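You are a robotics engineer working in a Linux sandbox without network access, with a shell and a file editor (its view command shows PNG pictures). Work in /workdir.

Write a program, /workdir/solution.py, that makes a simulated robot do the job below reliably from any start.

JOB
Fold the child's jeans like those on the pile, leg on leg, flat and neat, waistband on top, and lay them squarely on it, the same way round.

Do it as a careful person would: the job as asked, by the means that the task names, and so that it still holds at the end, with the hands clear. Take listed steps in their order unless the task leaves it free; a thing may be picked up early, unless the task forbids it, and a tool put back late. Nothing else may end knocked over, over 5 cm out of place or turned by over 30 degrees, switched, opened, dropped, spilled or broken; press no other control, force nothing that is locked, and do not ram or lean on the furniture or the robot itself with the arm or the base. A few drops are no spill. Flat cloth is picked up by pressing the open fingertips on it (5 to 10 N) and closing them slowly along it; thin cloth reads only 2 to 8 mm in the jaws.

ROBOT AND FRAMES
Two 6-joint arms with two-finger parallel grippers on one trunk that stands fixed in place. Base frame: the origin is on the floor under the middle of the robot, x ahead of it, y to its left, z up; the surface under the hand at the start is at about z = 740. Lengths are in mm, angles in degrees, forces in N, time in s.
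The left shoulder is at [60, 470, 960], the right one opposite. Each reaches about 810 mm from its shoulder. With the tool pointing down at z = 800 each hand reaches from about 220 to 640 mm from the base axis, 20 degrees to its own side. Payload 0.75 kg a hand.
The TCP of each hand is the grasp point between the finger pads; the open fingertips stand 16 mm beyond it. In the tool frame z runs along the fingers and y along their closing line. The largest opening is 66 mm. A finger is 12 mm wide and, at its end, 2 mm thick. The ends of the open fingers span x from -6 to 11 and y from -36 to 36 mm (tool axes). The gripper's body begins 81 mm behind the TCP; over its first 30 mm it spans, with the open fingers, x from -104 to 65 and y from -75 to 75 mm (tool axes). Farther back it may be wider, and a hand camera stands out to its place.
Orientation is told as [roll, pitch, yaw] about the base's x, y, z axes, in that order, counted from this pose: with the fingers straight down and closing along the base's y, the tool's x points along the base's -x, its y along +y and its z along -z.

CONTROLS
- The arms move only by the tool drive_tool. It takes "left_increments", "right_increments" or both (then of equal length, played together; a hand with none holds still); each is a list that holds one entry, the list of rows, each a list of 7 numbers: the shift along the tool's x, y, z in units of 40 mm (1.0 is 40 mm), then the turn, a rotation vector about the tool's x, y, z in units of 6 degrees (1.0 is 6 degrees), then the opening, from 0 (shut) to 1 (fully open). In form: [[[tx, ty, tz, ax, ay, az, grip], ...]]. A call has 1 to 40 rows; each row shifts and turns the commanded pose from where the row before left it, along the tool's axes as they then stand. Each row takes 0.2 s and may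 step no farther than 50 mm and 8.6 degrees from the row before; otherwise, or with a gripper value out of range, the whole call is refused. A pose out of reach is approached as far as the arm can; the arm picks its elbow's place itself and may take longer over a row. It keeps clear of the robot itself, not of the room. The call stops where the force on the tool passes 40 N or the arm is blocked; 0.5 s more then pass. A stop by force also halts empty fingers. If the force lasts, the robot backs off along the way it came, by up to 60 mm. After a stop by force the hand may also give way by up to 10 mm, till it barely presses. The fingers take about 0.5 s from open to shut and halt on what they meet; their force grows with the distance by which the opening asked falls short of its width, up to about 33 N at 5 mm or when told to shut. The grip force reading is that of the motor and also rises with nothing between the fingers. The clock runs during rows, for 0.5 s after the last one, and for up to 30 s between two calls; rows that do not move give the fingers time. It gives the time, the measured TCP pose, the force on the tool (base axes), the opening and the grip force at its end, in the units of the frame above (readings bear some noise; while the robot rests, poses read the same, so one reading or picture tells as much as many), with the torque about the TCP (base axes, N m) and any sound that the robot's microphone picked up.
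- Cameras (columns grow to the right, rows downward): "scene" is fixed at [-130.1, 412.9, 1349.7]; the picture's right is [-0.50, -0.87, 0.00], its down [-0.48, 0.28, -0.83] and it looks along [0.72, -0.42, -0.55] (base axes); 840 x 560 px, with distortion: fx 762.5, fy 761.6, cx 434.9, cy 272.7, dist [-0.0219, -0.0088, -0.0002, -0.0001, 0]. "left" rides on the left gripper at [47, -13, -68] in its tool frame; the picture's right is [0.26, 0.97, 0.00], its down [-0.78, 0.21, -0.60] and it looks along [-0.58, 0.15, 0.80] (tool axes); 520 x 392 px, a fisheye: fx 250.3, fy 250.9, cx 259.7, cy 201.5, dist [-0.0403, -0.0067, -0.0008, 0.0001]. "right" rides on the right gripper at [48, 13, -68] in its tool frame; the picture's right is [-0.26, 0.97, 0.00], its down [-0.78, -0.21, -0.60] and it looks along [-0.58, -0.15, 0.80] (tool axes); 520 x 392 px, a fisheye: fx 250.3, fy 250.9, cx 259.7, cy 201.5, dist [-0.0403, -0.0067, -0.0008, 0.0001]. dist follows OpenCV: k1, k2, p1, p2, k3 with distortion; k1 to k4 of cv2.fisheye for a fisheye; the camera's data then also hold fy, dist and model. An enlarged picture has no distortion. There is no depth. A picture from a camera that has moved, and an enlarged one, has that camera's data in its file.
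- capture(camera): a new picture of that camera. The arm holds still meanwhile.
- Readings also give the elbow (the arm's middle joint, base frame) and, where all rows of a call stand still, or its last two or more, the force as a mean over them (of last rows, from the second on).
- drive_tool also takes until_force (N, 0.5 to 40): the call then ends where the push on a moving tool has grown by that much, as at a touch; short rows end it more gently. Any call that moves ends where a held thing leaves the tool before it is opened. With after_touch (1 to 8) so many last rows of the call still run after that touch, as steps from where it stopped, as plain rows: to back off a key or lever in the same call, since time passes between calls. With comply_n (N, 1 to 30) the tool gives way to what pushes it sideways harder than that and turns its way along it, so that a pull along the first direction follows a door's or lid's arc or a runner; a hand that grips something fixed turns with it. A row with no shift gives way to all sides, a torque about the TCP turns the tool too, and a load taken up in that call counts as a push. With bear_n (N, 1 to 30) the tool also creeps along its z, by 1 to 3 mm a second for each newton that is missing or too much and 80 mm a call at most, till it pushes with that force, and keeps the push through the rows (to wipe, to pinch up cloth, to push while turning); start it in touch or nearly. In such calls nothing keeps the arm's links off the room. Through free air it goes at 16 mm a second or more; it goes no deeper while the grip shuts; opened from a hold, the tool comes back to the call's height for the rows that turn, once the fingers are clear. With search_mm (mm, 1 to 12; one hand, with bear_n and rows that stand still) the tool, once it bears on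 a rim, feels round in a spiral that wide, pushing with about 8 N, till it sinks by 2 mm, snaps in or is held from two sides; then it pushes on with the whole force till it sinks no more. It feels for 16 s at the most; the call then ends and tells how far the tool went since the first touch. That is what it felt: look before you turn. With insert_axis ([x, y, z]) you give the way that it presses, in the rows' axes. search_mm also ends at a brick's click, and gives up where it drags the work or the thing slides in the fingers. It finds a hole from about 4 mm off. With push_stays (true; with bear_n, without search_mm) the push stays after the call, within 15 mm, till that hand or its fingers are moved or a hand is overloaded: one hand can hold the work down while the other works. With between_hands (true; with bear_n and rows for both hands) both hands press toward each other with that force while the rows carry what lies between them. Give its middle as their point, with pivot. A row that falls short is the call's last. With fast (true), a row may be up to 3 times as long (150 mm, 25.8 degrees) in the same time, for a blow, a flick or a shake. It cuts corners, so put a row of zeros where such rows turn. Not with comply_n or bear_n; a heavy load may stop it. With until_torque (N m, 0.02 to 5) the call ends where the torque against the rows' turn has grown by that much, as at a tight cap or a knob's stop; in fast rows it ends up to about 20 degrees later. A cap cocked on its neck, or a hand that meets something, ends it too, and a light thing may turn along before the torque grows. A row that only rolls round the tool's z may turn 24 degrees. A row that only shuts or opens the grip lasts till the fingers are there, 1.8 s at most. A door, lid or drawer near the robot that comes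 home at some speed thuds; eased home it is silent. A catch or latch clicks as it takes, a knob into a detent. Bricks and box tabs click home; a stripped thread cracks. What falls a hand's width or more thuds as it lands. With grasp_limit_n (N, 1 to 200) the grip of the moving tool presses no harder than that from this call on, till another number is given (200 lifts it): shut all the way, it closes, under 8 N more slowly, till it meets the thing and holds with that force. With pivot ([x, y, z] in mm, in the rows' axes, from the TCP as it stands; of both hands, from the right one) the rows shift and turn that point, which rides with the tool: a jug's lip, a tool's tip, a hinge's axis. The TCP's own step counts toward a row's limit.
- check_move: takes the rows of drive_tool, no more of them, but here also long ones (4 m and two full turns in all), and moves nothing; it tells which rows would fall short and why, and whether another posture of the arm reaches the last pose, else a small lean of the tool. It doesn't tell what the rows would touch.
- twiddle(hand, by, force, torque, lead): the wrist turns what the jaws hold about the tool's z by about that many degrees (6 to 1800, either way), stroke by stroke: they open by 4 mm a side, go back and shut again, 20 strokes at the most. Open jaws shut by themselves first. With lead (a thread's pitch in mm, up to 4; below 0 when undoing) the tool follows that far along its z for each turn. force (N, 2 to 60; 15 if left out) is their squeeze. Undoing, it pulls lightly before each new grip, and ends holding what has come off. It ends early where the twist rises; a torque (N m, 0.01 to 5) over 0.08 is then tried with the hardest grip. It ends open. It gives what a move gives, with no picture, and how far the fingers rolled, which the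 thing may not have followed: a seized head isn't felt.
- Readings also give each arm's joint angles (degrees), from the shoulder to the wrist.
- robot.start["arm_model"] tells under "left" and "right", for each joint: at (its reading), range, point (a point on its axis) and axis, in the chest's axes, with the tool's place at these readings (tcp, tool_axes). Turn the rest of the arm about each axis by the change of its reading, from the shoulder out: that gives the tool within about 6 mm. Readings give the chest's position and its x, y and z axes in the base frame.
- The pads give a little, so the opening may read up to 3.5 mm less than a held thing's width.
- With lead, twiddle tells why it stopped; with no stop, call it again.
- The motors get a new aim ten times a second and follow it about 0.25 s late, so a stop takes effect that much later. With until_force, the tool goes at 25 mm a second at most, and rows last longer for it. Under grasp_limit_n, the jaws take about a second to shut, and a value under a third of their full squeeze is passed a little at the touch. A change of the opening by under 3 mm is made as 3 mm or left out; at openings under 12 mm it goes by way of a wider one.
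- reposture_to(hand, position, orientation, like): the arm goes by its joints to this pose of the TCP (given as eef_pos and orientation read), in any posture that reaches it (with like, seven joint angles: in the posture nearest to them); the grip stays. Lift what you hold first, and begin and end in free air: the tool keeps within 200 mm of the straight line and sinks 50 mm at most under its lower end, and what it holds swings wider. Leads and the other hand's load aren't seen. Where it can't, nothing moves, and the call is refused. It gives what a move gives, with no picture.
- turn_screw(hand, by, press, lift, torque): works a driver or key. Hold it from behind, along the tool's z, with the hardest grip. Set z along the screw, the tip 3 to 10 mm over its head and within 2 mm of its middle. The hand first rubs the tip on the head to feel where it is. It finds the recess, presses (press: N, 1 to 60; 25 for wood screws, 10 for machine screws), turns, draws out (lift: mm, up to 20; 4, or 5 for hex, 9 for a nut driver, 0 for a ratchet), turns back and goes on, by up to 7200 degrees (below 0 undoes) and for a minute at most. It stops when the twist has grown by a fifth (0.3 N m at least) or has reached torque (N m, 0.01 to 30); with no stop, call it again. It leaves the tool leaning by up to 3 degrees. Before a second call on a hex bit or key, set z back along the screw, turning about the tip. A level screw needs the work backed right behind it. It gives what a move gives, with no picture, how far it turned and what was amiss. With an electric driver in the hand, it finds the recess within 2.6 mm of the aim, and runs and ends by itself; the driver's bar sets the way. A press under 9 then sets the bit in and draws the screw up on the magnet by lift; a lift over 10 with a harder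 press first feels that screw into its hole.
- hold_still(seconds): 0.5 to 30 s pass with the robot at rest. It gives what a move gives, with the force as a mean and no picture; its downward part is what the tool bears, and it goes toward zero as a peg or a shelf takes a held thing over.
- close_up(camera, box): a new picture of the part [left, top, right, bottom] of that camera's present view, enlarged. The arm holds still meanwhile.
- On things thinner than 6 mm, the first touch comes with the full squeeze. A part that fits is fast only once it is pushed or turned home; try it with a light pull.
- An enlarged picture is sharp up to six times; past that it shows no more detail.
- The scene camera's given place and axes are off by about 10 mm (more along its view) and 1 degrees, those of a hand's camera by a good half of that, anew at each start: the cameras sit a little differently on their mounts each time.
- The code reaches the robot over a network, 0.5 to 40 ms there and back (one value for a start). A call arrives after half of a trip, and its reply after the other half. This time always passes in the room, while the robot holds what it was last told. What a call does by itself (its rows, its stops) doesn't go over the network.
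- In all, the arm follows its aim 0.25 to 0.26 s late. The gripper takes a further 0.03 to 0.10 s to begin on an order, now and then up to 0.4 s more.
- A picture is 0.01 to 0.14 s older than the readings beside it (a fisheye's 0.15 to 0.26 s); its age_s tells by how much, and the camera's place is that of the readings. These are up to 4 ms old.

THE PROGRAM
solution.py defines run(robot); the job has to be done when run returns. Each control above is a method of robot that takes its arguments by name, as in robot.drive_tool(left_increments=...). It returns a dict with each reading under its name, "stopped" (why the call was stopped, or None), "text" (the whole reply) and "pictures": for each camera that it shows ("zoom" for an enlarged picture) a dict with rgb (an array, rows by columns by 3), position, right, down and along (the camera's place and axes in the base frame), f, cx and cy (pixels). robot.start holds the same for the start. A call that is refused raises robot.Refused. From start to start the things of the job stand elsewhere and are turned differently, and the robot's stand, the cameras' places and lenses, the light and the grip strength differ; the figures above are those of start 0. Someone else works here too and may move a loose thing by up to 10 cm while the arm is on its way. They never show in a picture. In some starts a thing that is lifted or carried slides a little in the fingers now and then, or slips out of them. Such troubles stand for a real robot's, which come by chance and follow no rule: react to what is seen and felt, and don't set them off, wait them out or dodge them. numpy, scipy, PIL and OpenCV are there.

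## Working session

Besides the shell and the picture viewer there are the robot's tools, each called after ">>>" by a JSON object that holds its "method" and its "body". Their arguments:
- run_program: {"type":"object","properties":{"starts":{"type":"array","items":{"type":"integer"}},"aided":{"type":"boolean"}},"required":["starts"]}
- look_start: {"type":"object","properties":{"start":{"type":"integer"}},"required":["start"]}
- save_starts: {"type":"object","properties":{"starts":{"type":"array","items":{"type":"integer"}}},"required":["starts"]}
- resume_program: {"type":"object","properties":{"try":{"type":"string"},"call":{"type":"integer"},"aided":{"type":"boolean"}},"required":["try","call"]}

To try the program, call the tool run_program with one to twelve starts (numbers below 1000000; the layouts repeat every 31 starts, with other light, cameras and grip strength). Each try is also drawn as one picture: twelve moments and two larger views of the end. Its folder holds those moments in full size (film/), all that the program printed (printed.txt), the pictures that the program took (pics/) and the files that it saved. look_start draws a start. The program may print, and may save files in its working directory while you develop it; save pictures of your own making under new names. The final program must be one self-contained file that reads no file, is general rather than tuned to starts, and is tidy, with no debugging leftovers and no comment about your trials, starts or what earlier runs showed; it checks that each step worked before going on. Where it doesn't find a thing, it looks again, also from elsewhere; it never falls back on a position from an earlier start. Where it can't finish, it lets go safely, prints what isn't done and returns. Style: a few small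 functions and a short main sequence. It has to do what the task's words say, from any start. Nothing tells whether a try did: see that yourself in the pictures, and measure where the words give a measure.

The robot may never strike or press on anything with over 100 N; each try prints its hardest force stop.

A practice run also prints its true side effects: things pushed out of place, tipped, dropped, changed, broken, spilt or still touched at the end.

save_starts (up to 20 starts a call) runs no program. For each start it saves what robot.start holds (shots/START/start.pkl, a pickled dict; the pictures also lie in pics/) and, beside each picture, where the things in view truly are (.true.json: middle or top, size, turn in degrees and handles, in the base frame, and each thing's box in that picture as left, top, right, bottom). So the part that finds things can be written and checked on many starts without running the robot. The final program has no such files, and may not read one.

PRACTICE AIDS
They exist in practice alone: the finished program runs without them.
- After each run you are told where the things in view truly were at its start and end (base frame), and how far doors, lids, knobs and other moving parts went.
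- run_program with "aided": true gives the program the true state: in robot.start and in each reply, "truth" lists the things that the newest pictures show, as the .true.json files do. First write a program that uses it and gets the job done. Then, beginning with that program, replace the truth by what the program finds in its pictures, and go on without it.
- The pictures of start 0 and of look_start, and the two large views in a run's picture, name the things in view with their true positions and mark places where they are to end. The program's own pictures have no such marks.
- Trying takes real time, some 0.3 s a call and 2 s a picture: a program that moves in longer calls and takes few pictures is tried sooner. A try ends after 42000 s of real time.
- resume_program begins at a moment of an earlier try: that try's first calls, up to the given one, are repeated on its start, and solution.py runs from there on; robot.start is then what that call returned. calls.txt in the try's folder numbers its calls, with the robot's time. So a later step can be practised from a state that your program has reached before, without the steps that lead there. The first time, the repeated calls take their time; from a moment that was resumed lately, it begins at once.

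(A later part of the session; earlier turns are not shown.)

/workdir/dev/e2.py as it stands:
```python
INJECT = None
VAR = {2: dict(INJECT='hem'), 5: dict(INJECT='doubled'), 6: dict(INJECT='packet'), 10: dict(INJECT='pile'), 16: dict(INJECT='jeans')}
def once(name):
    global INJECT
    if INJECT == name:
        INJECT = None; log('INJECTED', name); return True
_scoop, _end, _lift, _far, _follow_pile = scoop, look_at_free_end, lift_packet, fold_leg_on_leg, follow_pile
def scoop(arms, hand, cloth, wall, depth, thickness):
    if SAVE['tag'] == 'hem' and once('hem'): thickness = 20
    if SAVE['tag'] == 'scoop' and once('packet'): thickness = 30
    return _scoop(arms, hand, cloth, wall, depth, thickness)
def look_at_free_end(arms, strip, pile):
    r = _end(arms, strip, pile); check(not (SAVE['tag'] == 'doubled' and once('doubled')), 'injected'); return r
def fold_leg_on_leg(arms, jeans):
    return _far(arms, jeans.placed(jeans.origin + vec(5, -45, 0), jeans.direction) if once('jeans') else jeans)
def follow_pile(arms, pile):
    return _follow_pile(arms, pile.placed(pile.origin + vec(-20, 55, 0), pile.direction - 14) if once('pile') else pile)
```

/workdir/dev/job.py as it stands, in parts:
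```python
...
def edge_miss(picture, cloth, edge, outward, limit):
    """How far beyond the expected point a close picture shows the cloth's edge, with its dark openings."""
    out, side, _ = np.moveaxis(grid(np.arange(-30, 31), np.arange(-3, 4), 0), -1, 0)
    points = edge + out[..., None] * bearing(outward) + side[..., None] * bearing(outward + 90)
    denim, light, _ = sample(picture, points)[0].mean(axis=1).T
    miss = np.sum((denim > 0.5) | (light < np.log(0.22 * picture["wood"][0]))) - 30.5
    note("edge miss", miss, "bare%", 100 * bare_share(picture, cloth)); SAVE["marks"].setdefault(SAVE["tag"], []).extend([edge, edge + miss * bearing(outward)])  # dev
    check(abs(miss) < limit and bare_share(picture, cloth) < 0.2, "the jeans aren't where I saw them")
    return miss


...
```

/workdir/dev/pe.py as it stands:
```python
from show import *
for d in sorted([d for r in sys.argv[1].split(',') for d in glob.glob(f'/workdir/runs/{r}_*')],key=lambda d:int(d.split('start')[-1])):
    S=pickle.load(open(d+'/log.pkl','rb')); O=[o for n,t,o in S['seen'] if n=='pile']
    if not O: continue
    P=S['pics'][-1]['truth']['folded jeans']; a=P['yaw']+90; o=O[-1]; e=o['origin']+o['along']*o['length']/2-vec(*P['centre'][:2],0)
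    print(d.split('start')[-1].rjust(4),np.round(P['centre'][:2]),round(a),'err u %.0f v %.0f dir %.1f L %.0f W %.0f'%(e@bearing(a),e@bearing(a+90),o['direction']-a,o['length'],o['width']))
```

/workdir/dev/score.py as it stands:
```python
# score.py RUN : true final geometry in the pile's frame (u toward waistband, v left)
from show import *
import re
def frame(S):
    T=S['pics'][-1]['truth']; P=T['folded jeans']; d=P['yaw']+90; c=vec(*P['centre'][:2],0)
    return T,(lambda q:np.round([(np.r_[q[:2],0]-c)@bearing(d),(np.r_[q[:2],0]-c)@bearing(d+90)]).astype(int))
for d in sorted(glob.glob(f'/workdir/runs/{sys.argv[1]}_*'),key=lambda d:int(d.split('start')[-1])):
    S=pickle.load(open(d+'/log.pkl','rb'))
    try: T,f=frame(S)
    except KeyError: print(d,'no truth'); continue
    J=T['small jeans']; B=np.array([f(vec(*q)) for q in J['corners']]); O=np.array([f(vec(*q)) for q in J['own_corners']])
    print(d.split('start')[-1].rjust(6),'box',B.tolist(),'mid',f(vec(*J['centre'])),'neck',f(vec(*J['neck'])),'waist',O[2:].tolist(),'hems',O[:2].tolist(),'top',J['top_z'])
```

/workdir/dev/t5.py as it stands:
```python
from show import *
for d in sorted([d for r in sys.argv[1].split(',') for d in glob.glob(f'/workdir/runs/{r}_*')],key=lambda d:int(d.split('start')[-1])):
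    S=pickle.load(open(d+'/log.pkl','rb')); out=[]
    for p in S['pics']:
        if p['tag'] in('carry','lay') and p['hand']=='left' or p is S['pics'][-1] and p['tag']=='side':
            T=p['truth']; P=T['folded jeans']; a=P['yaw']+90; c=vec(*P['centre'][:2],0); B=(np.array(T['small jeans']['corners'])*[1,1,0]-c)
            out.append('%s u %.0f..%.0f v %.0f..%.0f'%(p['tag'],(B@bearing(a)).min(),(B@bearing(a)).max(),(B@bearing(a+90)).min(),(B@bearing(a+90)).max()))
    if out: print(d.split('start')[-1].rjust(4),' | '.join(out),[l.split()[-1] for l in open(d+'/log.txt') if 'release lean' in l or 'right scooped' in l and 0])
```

>>> {"method": "run_program", "body": {"starts": [4,9,26,3,7,13,1,2,5,6,10,16], "aided": true}}

```text
start 4: the program ran to its end; ended at 148 s after 120 calls; force stops 0; side effects: none; picture: runs/022_start4/film.png
truly, at the start (base frame, mm): small jeans middle [447.0, 169.0, 744.0], its own corners (two of the hem, then the upper outer ends) [[230.0, -132.0, 749.0], [604.0, -166.0, 749.0], [603.0, 480.0, 748.0], [353.0, 503.0, 751.0]], the middle of its top edge [477.0, 493.0, 742.0], 100% lying open; folded jeans middle [432.0, -312.0, 779.0], turned -63.0 degrees; folded jeans middle [427.0, -321.0, 753.0], turned -66.0 degrees
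truly, at the end (base frame, mm): small jeans middle [444.0, -311.0, 806.0], its own corners (two of the hem, then the upper outer ends) [[453.0, -407.0, 817.0], [450.0, -398.0, 796.0], [540.0, -263.0, 827.0], [538.0, -290.0, 836.0]], the middle of its top edge [489.0, -187.0, 820.0], 25% lying open; folded jeans middle [432.0, -312.0, 779.0], turned -63.0 degrees; folded jeans middle [427.0, -321.0, 753.0], turned -66.0 degrees; soap bar middle [762.0, -460.0, 754.0], turned -88.0 degrees
Done

start 9: the program ran to its end; ended at 145 s after 123 calls; force stops 0; side effects: none; picture: runs/022_start9/film.png
truly, at the start (base frame, mm): small jeans middle [418.0, 76.0, 745.0], its own corners (two of the hem, then the upper outer ends) [[245.0, -251.0, 749.0], [618.0, -236.0, 749.0], [532.0, 404.0, 748.0], [282.0, 394.0, 751.0]], the middle of its top edge [405.0, 400.0, 742.0], 100% lying open; pitcher middle [753.0, 510.0, 825.0], turned -99.0 degrees; folded jeans middle [400.0, -358.0, 779.0], turned -110.0 degrees; folded jeans middle [394.0, -365.0, 753.0], turned -112.0 degrees
truly, at the end (base frame, mm): small jeans middle [410.0, -363.0, 806.0], its own corners (two of the hem, then the upper outer ends) [[368.0, -438.0, 824.0], [359.0, -428.0, 800.0], [504.0, -408.0, 822.0], [490.0, -419.0, 837.0]], the middle of its top edge [533.0, -312.0, 817.0], 25% lying open; folded jeans middle [400.0, -358.0, 779.0], turned -110.0 degrees; folded jeans middle [394.0, -365.0, 753.0], turned -112.0 degrees
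Done

start 26: the program ran to its end; ended at 148 s after 120 calls; force stops 0; side effects: none; picture: runs/022_start26/film.png
truly, at the start (base frame, mm): small jeans middle [371.0, 66.0, 745.0], its own corners (two of the hem, then the upper outer ends) [[186.0, -254.0, 749.0], [556.0, -254.0, 750.0], [498.0, 390.0, 748.0], [247.0, 389.0, 751.0]], the middle of its top edge [370.0, 391.0, 742.0], 100% lying open; pitcher middle [703.0, 510.0, 825.0], turned -99.0 degrees; folded jeans middle [378.0, -348.0, 780.0], turned -74.0 degrees; folded jeans middle [371.0, -357.0, 753.0], turned -77.0 degrees
truly, at the end (base frame, mm): small jeans middle [391.0, -343.0, 806.0], its own corners (two of the hem, then the upper outer ends) [[387.0, -433.0, 817.0], [382.0, -429.0, 794.0], [497.0, -315.0, 827.0], [492.0, -341.0, 838.0]], the middle of its top edge [464.0, -229.0, 820.0], 25% lying open; folded jeans middle [374.0, -345.0, 779.0], turned -73.0 degrees; folded jeans middle [371.0, -357.0, 753.0], turned -77.0 degrees
Done

start 3: the program ran to its end; ended at 149 s after 124 calls; force stops 0; side effects: none; picture: runs/022_start3/film.png
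truly, at the start (base frame, mm): small jeans middle [441.0, 149.0, 744.0], its own corners (two of the hem, then the upper outer ends) [[307.0, -196.0, 749.0], [677.0, -137.0, 749.0], [516.0, 490.0, 748.0], [268.0, 449.0, 751.0]], the middle of its top edge [390.0, 470.0, 742.0], 100% lying open; folded jeans middle [396.0, -327.0, 779.0], turned -87.0 degrees; folded jeans middle [389.0, -330.0, 753.0], turned -89.0 degrees
truly, at the end (base frame, mm): small jeans middle [399.0, -330.0, 806.0], its own corners (two of the hem, then the upper outer ends) [[380.0, -412.0, 820.0], [376.0, -408.0, 801.0], [509.0, -340.0, 826.0], [496.0, -350.0, 840.0]], the middle of its top edge [495.0, -234.0, 816.0], 24% lying open; folded jeans middle [396.0, -327.0, 779.0], turned -87.0 degrees; folded jeans middle [389.0, -330.0, 753.0], turned -89.0 degrees
Done

start 7: the program ran to its end; ended at 151 s after 123 calls; force stops 0; side effects: none; picture: runs/022_start7/film.png
truly, at the start (base frame, mm): small jeans middle [413.0, 95.0, 744.0], its own corners (two of the hem, then the upper outer ends) [[283.0, -252.0, 749.0], [653.0, -188.0, 749.0], [484.0, 437.0, 748.0], [236.0, 393.0, 751.0]], the middle of its top edge [358.0, 416.0, 742.0], 100% lying open; pitcher middle [753.0, 510.0, 825.0], turned -99.0 degrees; folded jeans middle [403.0, -388.0, 779.0], turned -63.0 degrees
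truly, at the end (base frame, mm): small jeans middle [417.0, -384.0, 806.0], its own corners (two of the hem, then the upper outer ends) [[432.0, -475.0, 820.0], [417.0, -464.0, 803.0], [513.0, -344.0, 822.0], [512.0, -371.0, 831.0]], the middle of its top edge [461.0, -265.0, 820.0], 25% lying open; folded jeans middle [403.0, -388.0, 779.0], turned -63.0 degrees; folded jeans middle [399.0, -397.0, 753.0], turned -65.0 degrees
Done

start 13: the program ran to its end; ended at 148 s after 120 calls; force stops 0; side effects: none; picture: runs/022_start13/film.png
truly, at the start (base frame, mm): small jeans middle [499.0, 120.0, 744.0], its own corners (two of the hem, then the upper outer ends) [[321.0, -205.0, 749.0], [697.0, -193.0, 749.0], [616.0, 448.0, 748.0], [365.0, 440.0, 751.0]], the middle of its top edge [489.0, 445.0, 742.0], 100% lying open
truly, at the end (base frame, mm): small jeans middle [587.0, -374.0, 806.0], its own corners (two of the hem, then the upper outer ends) [[573.0, -462.0, 824.0], [568.0, -457.0, 798.0], [700.0, -366.0, 821.0], [691.0, -383.0, 839.0]], the middle of its top edge [680.0, -269.0, 819.0], 25% lying open; folded jeans middle [577.0, -377.0, 779.0], turned -84.0 degrees; folded jeans middle [569.0, -382.0, 753.0], turned -86.0 degrees; soap bar middle [862.0, -510.0, 754.0], turned -88.0 degrees
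Done

start 1: the program ran to its end; ended at 145 s after 120 calls; force stops 0; side effects: none; picture: runs/022_start1/film.png
truly, at the start (base frame, mm): small jeans middle [474.0, 106.0, 744.0], its own corners (two of the hem, then the upper outer ends) [[275.0, -206.0, 749.0], [650.0, -220.0, 749.0], [613.0, 426.0, 748.0], [362.0, 434.0, 751.0]], the middle of its top edge [486.0, 431.0, 742.0], 100% lying open; folded jeans middle [611.0, -384.0, 779.0], turned -115.0 degrees
truly, at the end (base frame, mm): small jeans middle [636.0, -408.0, 805.0], its own corners (two of the hem, then the upper outer ends) [[584.0, -463.0, 817.0], [585.0, -465.0, 800.0], [732.0, -463.0, 820.0], [710.0, -474.0, 831.0]], the middle of its top edge [763.0, -369.0, 817.0], 24% lying open; folded jeans middle [611.0, -384.0, 779.0], turned -115.0 degrees; folded jeans middle [605.0, -389.0, 753.0], turned -118.0 degrees; soap bar middle [862.0, -510.0, 754.0], turned -88.0 degrees
Done

start 2: the program ran to its end; ended at 171 s after 141 calls; force stops 0; side effects: none; picture: runs/022_start2/film.png
truly, at the start (base frame, mm): small jeans middle [417.0, 137.0, 744.0], its own corners (two of the hem, then the upper outer ends) [[223.0, -179.0, 749.0], [598.0, -186.0, 749.0], [551.0, 459.0, 748.0], [299.0, 463.0, 751.0]], the middle of its top edge [423.0, 462.0, 742.0], 100% lying open
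truly, at the end (base frame, mm): small jeans middle [509.0, -292.0, 807.0], its own corners (two of the hem, then the upper outer ends) [[504.0, -379.0, 818.0], [493.0, -369.0, 793.0], [613.0, -290.0, 839.0], [601.0, -303.0, 852.0]], the middle of its top edge [594.0, -191.0, 816.0], 23% lying open; folded jeans middle [501.0, -295.0, 779.0], turned -79.0 degrees; folded jeans middle [501.0, -295.0, 753.0], turned -90.0 degrees; soap bar middle [762.0, -460.0, 754.0], turned -88.0 degrees
Done

start 5: the program ran to its end; ended at 200 s after 173 calls; force stops 0; side effects: none; picture: runs/022_start5/film.png
truly, at the start (base frame, mm): small jeans middle [412.0, 120.0, 744.0], its own corners (two of the hem, then the upper outer ends) [[216.0, -194.0, 749.0], [591.0, -204.0, 749.0], [548.0, 441.0, 748.0], [297.0, 447.0, 751.0]], the middle of its top edge [420.0, 445.0, 742.0], 100% lying open; pitcher middle [753.0, 510.0, 825.0], turned -99.0 degrees; folded jeans middle [465.0, -382.0, 779.0], turned -114.0 degrees; folded jeans middle [458.0, -388.0, 753.0], turned -116.0 degrees
truly, at the end (base frame, mm): small jeans middle [456.0, -355.0, 803.0], its own corners (two of the hem, then the upper outer ends) [[400.0, -423.0, 827.0], [395.0, -422.0, 801.0], [569.0, -376.0, 821.0], [551.0, -397.0, 837.0]], the middle of its top edge [583.0, -301.0, 781.0], 25% lying open; folded jeans middle [465.0, -382.0, 779.0], turned -114.0 degrees; folded jeans middle [458.0, -388.0, 753.0], turned -116.0 degrees; soap bar middle [762.0, -510.0, 754.0], turned -88.0 degrees
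Trouble: injected
Done

start 6: the program ran to its end; ended at 210 s after 171 calls; force stops 0; side effects: none; picture: runs/022_start6/film.png
truly, at the start (base frame, mm): small jeans middle [382.0, 108.0, 744.0], its own corners (two of the hem, then the upper outer ends) [[207.0, -218.0, 749.0], [582.0, -204.0, 749.0], [497.0, 437.0, 748.0], [246.0, 427.0, 751.0]], the middle of its top edge [370.0, 433.0, 742.0], 100% lying open; pitcher middle [703.0, 510.0, 825.0], turned -99.0 degrees; folded jeans middle [412.0, -351.0, 779.0], turned -79.0 degrees
truly, at the end (base frame, mm): small jeans middle [424.0, -361.0, 806.0], its own corners (two of the hem, then the upper outer ends) [[410.0, -446.0, 819.0], [412.0, -444.0, 797.0], [526.0, -351.0, 824.0], [515.0, -381.0, 833.0]], the middle of its top edge [504.0, -265.0, 821.0], 24% lying open; folded jeans middle [412.0, -351.0, 779.0], turned -79.0 degrees; folded jeans middle [404.0, -358.0, 753.0], turned -82.0 degrees; soap bar middle [712.0, -510.0, 754.0], turned -88.0 degrees
Trouble: the fingers didn't get round all the layers
Done

start 10: the program ran to its end; ended at 146 s after 118 calls; force stops 0; side effects: none; picture: runs/022_start10/film.png
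truly, at the start (base frame, mm): small jeans middle [461.0, 131.0, 744.0], its own corners (two of the hem, then the upper outer ends) [[303.0, -204.0, 749.0], [677.0, -171.0, 749.0], [559.0, 466.0, 748.0], [309.0, 443.0, 751.0]], the middle of its top edge [432.0, 455.0, 742.0], 100% lying open
truly, at the end (base frame, mm): small jeans middle [504.0, -349.0, 806.0], its own corners (two of the hem, then the upper outer ends) [[459.0, -423.0, 817.0], [458.0, -419.0, 802.0], [610.0, -376.0, 827.0], [594.0, -384.0, 841.0]], the middle of its top edge [615.0, -271.0, 815.0], 23% lying open; folded jeans middle [502.0, -327.0, 779.0], turned -96.0 degrees; folded jeans middle [498.0, -333.0, 753.0], turned -99.0 degrees; soap bar middle [812.0, -460.0, 754.0], turned -88.0 degrees
Done

start 16: the program ran to its end; ended at 179 s after 152 calls; force stops 0; side effects: none; picture: runs/022_start16/film.png
truly, at the start (base frame, mm): small jeans middle [410.0, 99.0, 744.0], its own corners (two of the hem, then the upper outer ends) [[281.0, -248.0, 749.0], [651.0, -183.0, 749.0], [480.0, 441.0, 748.0], [232.0, 396.0, 751.0]], the middle of its top edge [354.0, 419.0, 742.0], 100% lying open; folded jeans middle [479.0, -337.0, 779.0], turned -91.0 degrees; pitcher middle [753.0, 510.0, 825.0], turned -99.0 degrees; folded jeans middle [476.0, -341.0, 753.0], turned -94.0 degrees
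truly, at the end (base frame, mm): small jeans middle [484.0, -340.0, 806.0], its own corners (two of the hem, then the upper outer ends) [[458.0, -421.0, 817.0], [443.0, -411.0, 802.0], [587.0, -362.0, 826.0], [576.0, -364.0, 840.0]], the middle of its top edge [581.0, -250.0, 811.0], 23% lying open; folded jeans middle [479.0, -337.0, 779.0], turned -91.0 degrees; folded jeans middle [476.0, -341.0, 753.0], turned -94.0 degrees; soap bar middle [762.0, -510.0, 754.0], turned -88.0 degrees
Trouble: the jeans aren't where I saw them
Done
```

```bash
cd /workdir
cd dev; python3 score.py 022; python3 pe.py 022; python3 t5.py 022; cd ..; for s in 4 9 26 3 7 13 1 2 5 6 10 16; do echo -n "$s: "; grep -E "scooped|edge miss|room|release lean|over |moved by|from left|TROUBLE|!!" runs/022_start$s/log.txt | sed 's/  > //; s/edge miss/em/; s/scooped/sc/; s/bare% /b/; s/swerve/sw/' | cut -c1-70| tr '\n' '|' ; echo; done
```

```text
     1 box [[133, 82], [-100, 59], [-90, -100], [144, -77]] mid [ 33 -11] neck [131  78] waist [[143, -20], [128, -40]] hems [[9, -83], [11, -84]] top 839.0
     2 box [[128, -53], [113, 86], [-121, 79], [-116, -80]] mid [8 1] neck [111  84] waist [[111, -16], [97, -27]] hems [[-13, -83], [-22, -71]] top 859.0
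     3 box [[121, -63], [106, 90], [-128, 71], [-121, -87]] mid [ 3 -3] neck [104  88] waist [[112, -19], [99, -28]] hems [[-20, -84], [-24, -80]] top 846.0
     4 box [[126, -73], [112, 91], [-112, 76], [-111, -90]] mid [11 -5] neck [108  85] waist [[118, -5], [104, -29]] hems [[-24, -94], [-23, -85]] top 844.0
     5 box [[75, 126], [-151, 86], [-137, -71], [97, -46]] mid [-19  21] neck [ 75 122] waist [[93, 48], [85, 21]] hems [[-43, -64], [-48, -65]] top 844.0
     6 box [[125, -78], [110, 76], [-115, 70], [-118, -94]] mid [ 10 -12] neck [107  67] waist [[112, -22], [95, -49]] hems [[-20, -93], [-18, -91]] top 842.0
     7 box [[133, -70], [111, 90], [-109, 73], [-109, -93]] mid [14 -3] neck [108  83] waist [[118, -11], [105, -34]] hems [[-14, -91], [-22, -74]] top 840.0
     9 box [[111, 93], [-122, 70], [-116, -88], [133, -67]] mid [11 -1] neck [109  89] waist [[115, -11], [105, -27]] hems [[-3, -86], [-15, -80]] top 845.0
    10 box [[108, 70], [-124, 56], [-118, -103], [118, -84]] mid [  4 -22] neck [107  68] waist [[113, -37], [97, -47]] hems [[-33, -100], [-34, -96]] top 848.0
    13 box [[126, -67], [115, 102], [-115, 78], [-112, -84]] mid [10  2] neck [114  97] waist [[123, -2], [113, -18]] hems [[-13, -84], [-17, -79]] top 847.0
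    16 box [[124, -63], [100, 89], [-128, 67], [-116, -91]] mid [ 5 -3] neck [100  89] waist [[108, -23], [97, -25]] hems [[-20, -84], [-35, -75]] top 846.0
    26 box [[131, -72], [123, 91], [-105, 76], [-107, -89]] mid [17 -3] neck [120  85] waist [[126, -7], [114, -31]] hems [[-13, -88], [-17, -83]] top 846.0
   1 [ 611. -384.] -25 err u -3 v 4 dir -0.1 L 232 W 170
   2 [ 501. -295.] 11 err u 6 v 1 dir -0.6 L 226 W 174
   3 [ 396. -327.] 3 err u -4 v -1 dir 0.5 L 225 W 171
   4 [ 432. -312.] 27 err u -10 v -4 dir -0.4 L 227 W 172
   5 [ 465. -382.] -24 err u -3 v 7 dir 2.0 L 221 W 167
   6 [ 412. -351.] 11 err u -9 v 0 dir -0.4 L 221 W 168
   7 [ 403. -388.] 27 err u -6 v -0 dir 0.8 L 226 W 170
   9 [ 400. -358.] -20 err u 2 v -2 dir 0.4 L 225 W 171
  10 [ 502. -327.] -6 err u -11 v -7 dir -0.6 L 228 W 172
  13 [ 577. -377.] 6 err u -9 v 0 dir 0.8 L 229 W 171
  16 [ 479. -337.] -1 err u 1 v 5 dir 1.1 L 225 W 170
  26 [ 374. -345.] 17 err u 4 v -0 dir 0.2 L 226 W 173
   1 carry u -379..-242 v -182..-13 | lay u -145..-59 v -113..71 | lay u -105..113 v -99..70 | side u -100..144 v -100..82 ['1.0']
   2 carry u -256..-177 v -68..106 | lay u -148..-60 v -87..82 | lay u -128..95 v -82..78 | side u -121..128 v -80..86 ['11.6']
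   3 carry u -145..-71 v -94..82 | lay u -153..-73 v -90..80 | lay u -128..111 v -88..81 | side u -128..121 v -87..90 ['45.0']
   4 carry u -173..-89 v -79..100 | lay u -146..-70 v -91..88 | lay u -113..114 v -90..86 | side u -112..126 v -90..91 ['36.0']
   5 carry u -248..-100 v -123..66 | lay u -173..-69 v -75..104 | lay u -147..96 v -71..107 | side u -151..97 v -71..126 ['38.3']
   6 carry u -154..-62 v -100..75 | lay u -145..-65 v -98..80 | lay u -119..121 v -95..71 | side u -118..125 v -94..76 ['45.0']
   7 carry u -141..-72 v -91..87 | lay u -142..-66 v -96..85 | lay u -110..124 v -93..85 | side u -109..133 v -93..90 ['45.0']
   9 carry u -178..-50 v -96..81 | lay u -151..-64 v -93..91 | lay u -122..125 v -88..87 | side u -122..133 v -88..93 ['45.0']
  10 carry u -245..-150 v -102..70 | lay u -148..-67 v -105..63 | lay u -124..108 v -102..56 | side u -124..118 v -103..70 ['23.5']
  13 carry u -318..-241 v -71..104 | lay u -161..-84 v -87..91 | lay u -116..92 v -84..86 | side u -115..126 v -84..102 ['2.1']
  16 carry u -224..-148 v -94..78 | lay u -149..-63 v -96..74 | lay u -129..109 v -91..78 | side u -128..124 v -91..89 ['22.9']
  26 carry u -152..-69 v -91..88 | lay u -147..-72 v -91..87 | lay u -108..121 v -88..85 | side u -107..131 v -89..91 ['45.0']
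4: em 1.5 b0.8|em -5.5 b1.8|em -0.5 b1.8|left sc 40.9 25.3 sw -14.0 w 4.6|room 81.7 draw 83.3|moved by 0.3 -1.2 turn -0.1|em -2.5 b1.4|right sc 609.6 -33.2 sw 0.0 w 3.4|moved by 7.7 -1.3 turn -0.1|em -10.5 b0.2|right sc 176.8 3.2 sw 0.0 w 12.7|pile from left 3.7 15.7 turn 0.6 gap 5.3|release lean 36.0|over -9.0 1.1 -1.2|
9: em -0.5 b1.5|em -0.5 b1.0|em -4.5 b0.7|left sc 43.2 32.1 sw 0.0 w 4.4|room -14.5 draw 179.5|moved by 7.4 -0.1 turn -0.4|em 0.5 b1.7|right sc 603.2 -37.2 sw 0.0 w 3.4|moved by 14.4 -7.6 turn 0.0|em -1.5 b0.0|right sc 184.4 3.4 sw 0.0 w 12.9|pile from left 5.8 -33.8 turn -0.9 gap 30.3|release lean 45.0|over -2.9 4.3 -2.6|
26: em 0.5 b0.3|em -5.5 b2.4|em -6.5 b1.0|left sc 43.6 25.5 sw 0.0 w 4.2|room -5.2 draw 170.2|moved by 2.6 -5.1 turn 0.1|em 2.5 b1.0|right sc 607.8 -39.1 sw 0.0 w 3.1|moved by 10.1 -6.9 turn 0.2|em -6.5 b0.0|right sc 183.7 1.5 sw 0.0 w 11.9|pile from left -1.0 1.1 turn 0.7 gap 7.2|release lean 45.0|over -10.4 6.2 -2.5|
3: em 1.5 b0.9|em -5.5 b0.3|em 0.5 b0.9|left sc 44.0 25.8 sw 0.0 w 4.2|room 55.7 draw 109.3|moved by 3.6 -2.2 turn -0.1|em -1.5 b0.8|right sc 603.9 -31.5 sw 0.0 w 3.4|moved by 17.0 -5.9 turn -0.1|em -8.5 b0.0|right sc 181.0 6.0 sw 0.0 w 12.6|pile from left -1.8 -3.4 turn 0.8 gap 12.8|release lean 45.0|over 2.9 -5.0 -5.7|
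7: em -0.5 b0.7|em -2.5 b0.7|em -4.5 b0.4|left sc 44.2 26.4 sw 0.0 w 4.3|room 46.2 draw 118.8|moved by -0.1 -3.4 turn 0.1|em 5.5 b1.0|right sc 605.4 -33.0 sw 0.0 w 3.2|moved by 6.7 -7.3 turn 0.0|em 0.5 b0.0|right sc 181.8 2.9 sw 0.0 w 13.7|pile from left 1.3 9.6 turn 0.8 gap 9.8|release lean 45.0|over -9.7 6.8 -3.5|
13: em 2.5 b0.7|em -3.5 b0.8|em -3.5 b2.4|left sc 43.2 27.6 sw -10.0 w 4.4|room 101.7 draw 63.3|moved by 8.0 -4.9 turn 0.2|em -2.5 b2.2|right sc 604.1 -33.6 sw 0.0 w 3.3|moved by 12.5 5.2 turn -1.7|em -11.5 b0.9|right sc 184.9 1.0 sw 0.0 w 12.6|pile from left -0.1 -2.9 turn -0.2 gap 10.1|release lean 2.1|over -5.5 4.5 3.6|
1: em -1.5 b1.5|em -4.5 b1.9|em -2.5 b0.3|left sc 45.7 28.9 sw 0.0 w 4.3|room inf draw 5|moved by 2.5 0.6 turn 0.2|em 0.5 b0.8|right sc 609.4 -32.9 sw 0.0 w 3.3|moved by 12.2 -8.6 turn 0.6|em -6.5 b0.3|right sc 183.9 5.0 sw 0.0 w 13.3|pile from left 18.7 -19.8 turn -0.1 gap 14.8|release lean 1.0|over 12.1 1.2 4.6|
2: em 0.5 b0.8|em 2.5 b0.5|em -3.5 b0.5|left sc 41.0 23.7 sw 0.0 w 4.1|room 39.3 draw 125.7|moved by 5.1 -3.5 turn 0.1|em 2.5 b0.9|right sc 605.2 -31.2 sw 0.0 w 3.3|HEM TROUBLE the fingers didn't get round all the layers|moved by -4.9 3.2 turn -0.5|em 2.5 b0.6|right sc 605.9 -28.6 sw 0.0 w 4.8|moved by -0.7 -13.2 turn 1.2|em 0.5 b0.0|right sc 181.3 2.6 sw 0.0 w 12.9|pile from left -4.7 -15.3 turn 3.0 gap 15.8|release lean 11.6|over -3.0 0.5 -6.7|
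5: em 0.5 b0.5|em -6.5 b1.7|em -0.5 b0.6|left sc 41.7 25.4 sw -18.0 w 4.6|room 82.3 draw 82.7|moved by 3.2 0.3 turn -0.2|em 6.5 b8.3|right sc 600.5 -26.7 sw 0.0 w 3.5|moved by 12.3 -4.8 turn 0.1|TROUBLE injected|em -3.5 b2.1|left sc 34.2 27.7 sw -36.0 w 5.6|moved by 1.5 -16.7 turn 2.1|em 6.5 b0.6|right sc 177.7 0.8 sw 0.0 w 19.8|pile from left -16.5 26.4 turn 2.1 gap 19.2|release lean 38.3|over 2.6 -6.2 6.6|
6: em 0.5 b0.7|em -6.5 b2.0|em -0.5 b0.5|left sc 41.2 28.0 sw 0.0 w 4.6|room 57.6 draw 107.4|moved by 0.0 2.3 turn -0.2|em 3.5 b4.1|right sc 604.8 -32.3 sw 0.0 w 3.6|moved by 7.7 -5.0 turn 0.3|em -2.5 b0.0|right sc 184.0 4.3 sw 0.0 w 13.6|TROUBLE the fingers didn't get round all the layers|em 2.5 b3.3|right sc 179.4 5.1 sw 0.0 w 13.4|pile from left 17.4 13.7 turn -0.3 gap 8.3|release lean 45.0|over -4.7 3.5 -4.3|
10: em 0.5 b0.2|em -5.5 b1.4|em -6.5 b1.7|left sc 46.7 23.5 sw 0.0 w 4.3|room 40.2 draw 124.8|moved by 6.7 -4.5 turn -0.3|em -3.5 b1.8|right sc 611.0 -29.1 sw 0.0 w 3.2|moved by 7.4 -12.7 turn 1.0|em -7.5 b0.3|right sc 177.5 7.2 sw 0.0 w 12.4|pile from left 43.2 -38.2 turn 13.3 gap 16.9|release lean 23.5|over 0.8 -8.1 6.8|
16: em 16.5 b6.8|TROUBLE the jeans aren't where I saw them|em -3.5 b2.2|em -3.5 b1.6|em -7.5 b1.7|left sc 45.0 26.7 sw 0.0 w 4.2|room -0.7 draw 165.7|moved by 4.0 -7.7 turn 0.6|em 1.5 b1.4|right sc 607.7 -30.7 sw 0.0 w 3.1|moved by 9.8 -15.8 turn 1.0|em -2.5 b0.2|right sc 181.7 1.7 sw 0.0 w 13.0|pile from left -2.5 -4.5 turn 0.3 gap 14.0|release lean 22.9|over 0.0 -2.5 -5.3|
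```

```bash
cd /workdir; ls dev runs | head -100; wc -l dev/*.py
```

```text
dev:
ba.py
build.sh
cc.py
core.py
core_021.py
core_e13.py
dbg.py
e0.py
e1.py
e10.py
e11.py
e12.py
e13.py
e2.py
e3.py
e4.py
e5.py
e6.py
e7.py
e8.py
e9.py
edge.py
ev.py
ev2.py
ev3.py
far.py
grid.py
job.py
job_020.py
job_021.py
job_e11.py
job_e13.py
keys.py
kin.py
lay.py
lib0.py
lib1.py
mock.py
mos.py
pe.py
pv.py
raw.py
res.py
sc.py
score.py
see.py
see_021.py
see_e13.py
sheet.py
show.py
state.py
sv.py
t1.py
t2.py
t3.py
t4.py
t5.py
t6.py
t7.py
t8.py
t9.py
vis.py

runs:
004_start0
005_start0
007_start0
007_start31
007_start62
008_start0
008_start124
008_start217
008_start31
008_start310
008_start62
009_start0
009_start124
009_start14
009_start15
009_start155
009_start26
009_start31
009_start62
009_start8
009_start93
010_start0
010_start124
010_start14
010_start15
010_start155
010_start186
010_start217
010_start26
010_start31
010_start62
010_start8
010_start93
011_start155
012_start155
    61 dev/ba.py
    20 dev/cc.py
   353 dev/core.py
   346 dev/core_021.py
   343 dev/core_e13.py
    65 dev/dbg.py
     1 dev/e0.py
     2 dev/e1.py
    10 dev/e10.py
    18 dev/e11.py
    50 dev/e12.py
     4 dev/e13.py
    17 dev/e2.py
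    13 dev/e3.py
    38 dev/e4.py
    70 dev/e5.py
    71 dev/e6.py
    46 dev/e7.py
    42 dev/e8.py
    28 dev/e9.py
    11 dev/edge.py
    14 dev/ev.py
    17 dev/ev2.py
    14 dev/ev3.py
    15 dev/far.py
    15 dev/grid.py
   438 dev/job.py
   407 dev/job_020.py
   414 dev/job_021.py
   270 dev/job_e11.py
   308 dev/job_e13.py
     2 dev/keys.py
    24 dev/kin.py
    11 dev/lay.py
    12 dev/lib0.py
    68 dev/lib1.py
    49 dev/mock.py
    14 dev/mos.py
     6 dev/pe.py
    14 dev/pv.py
    17 dev/raw.py
    36 dev/res.py
    11 dev/sc.py
    12 dev/score.py
   134 dev/see.py
   124 dev/see_021.py
   110 dev/see_e13.py
    12 dev/sheet.py
    33 dev/show.py
    19 dev/state.py
    23 dev/sv.py
     8 dev/t1.py
    12 dev/t2.py
    12 dev/t3.py
    10 dev/t4.py
     8 dev/t5.py
     7 dev/t6.py
     9 dev/t7.py
    11 dev/t8.py
     7 dev/t9.py
    34 dev/vis.py
  4370 total
```

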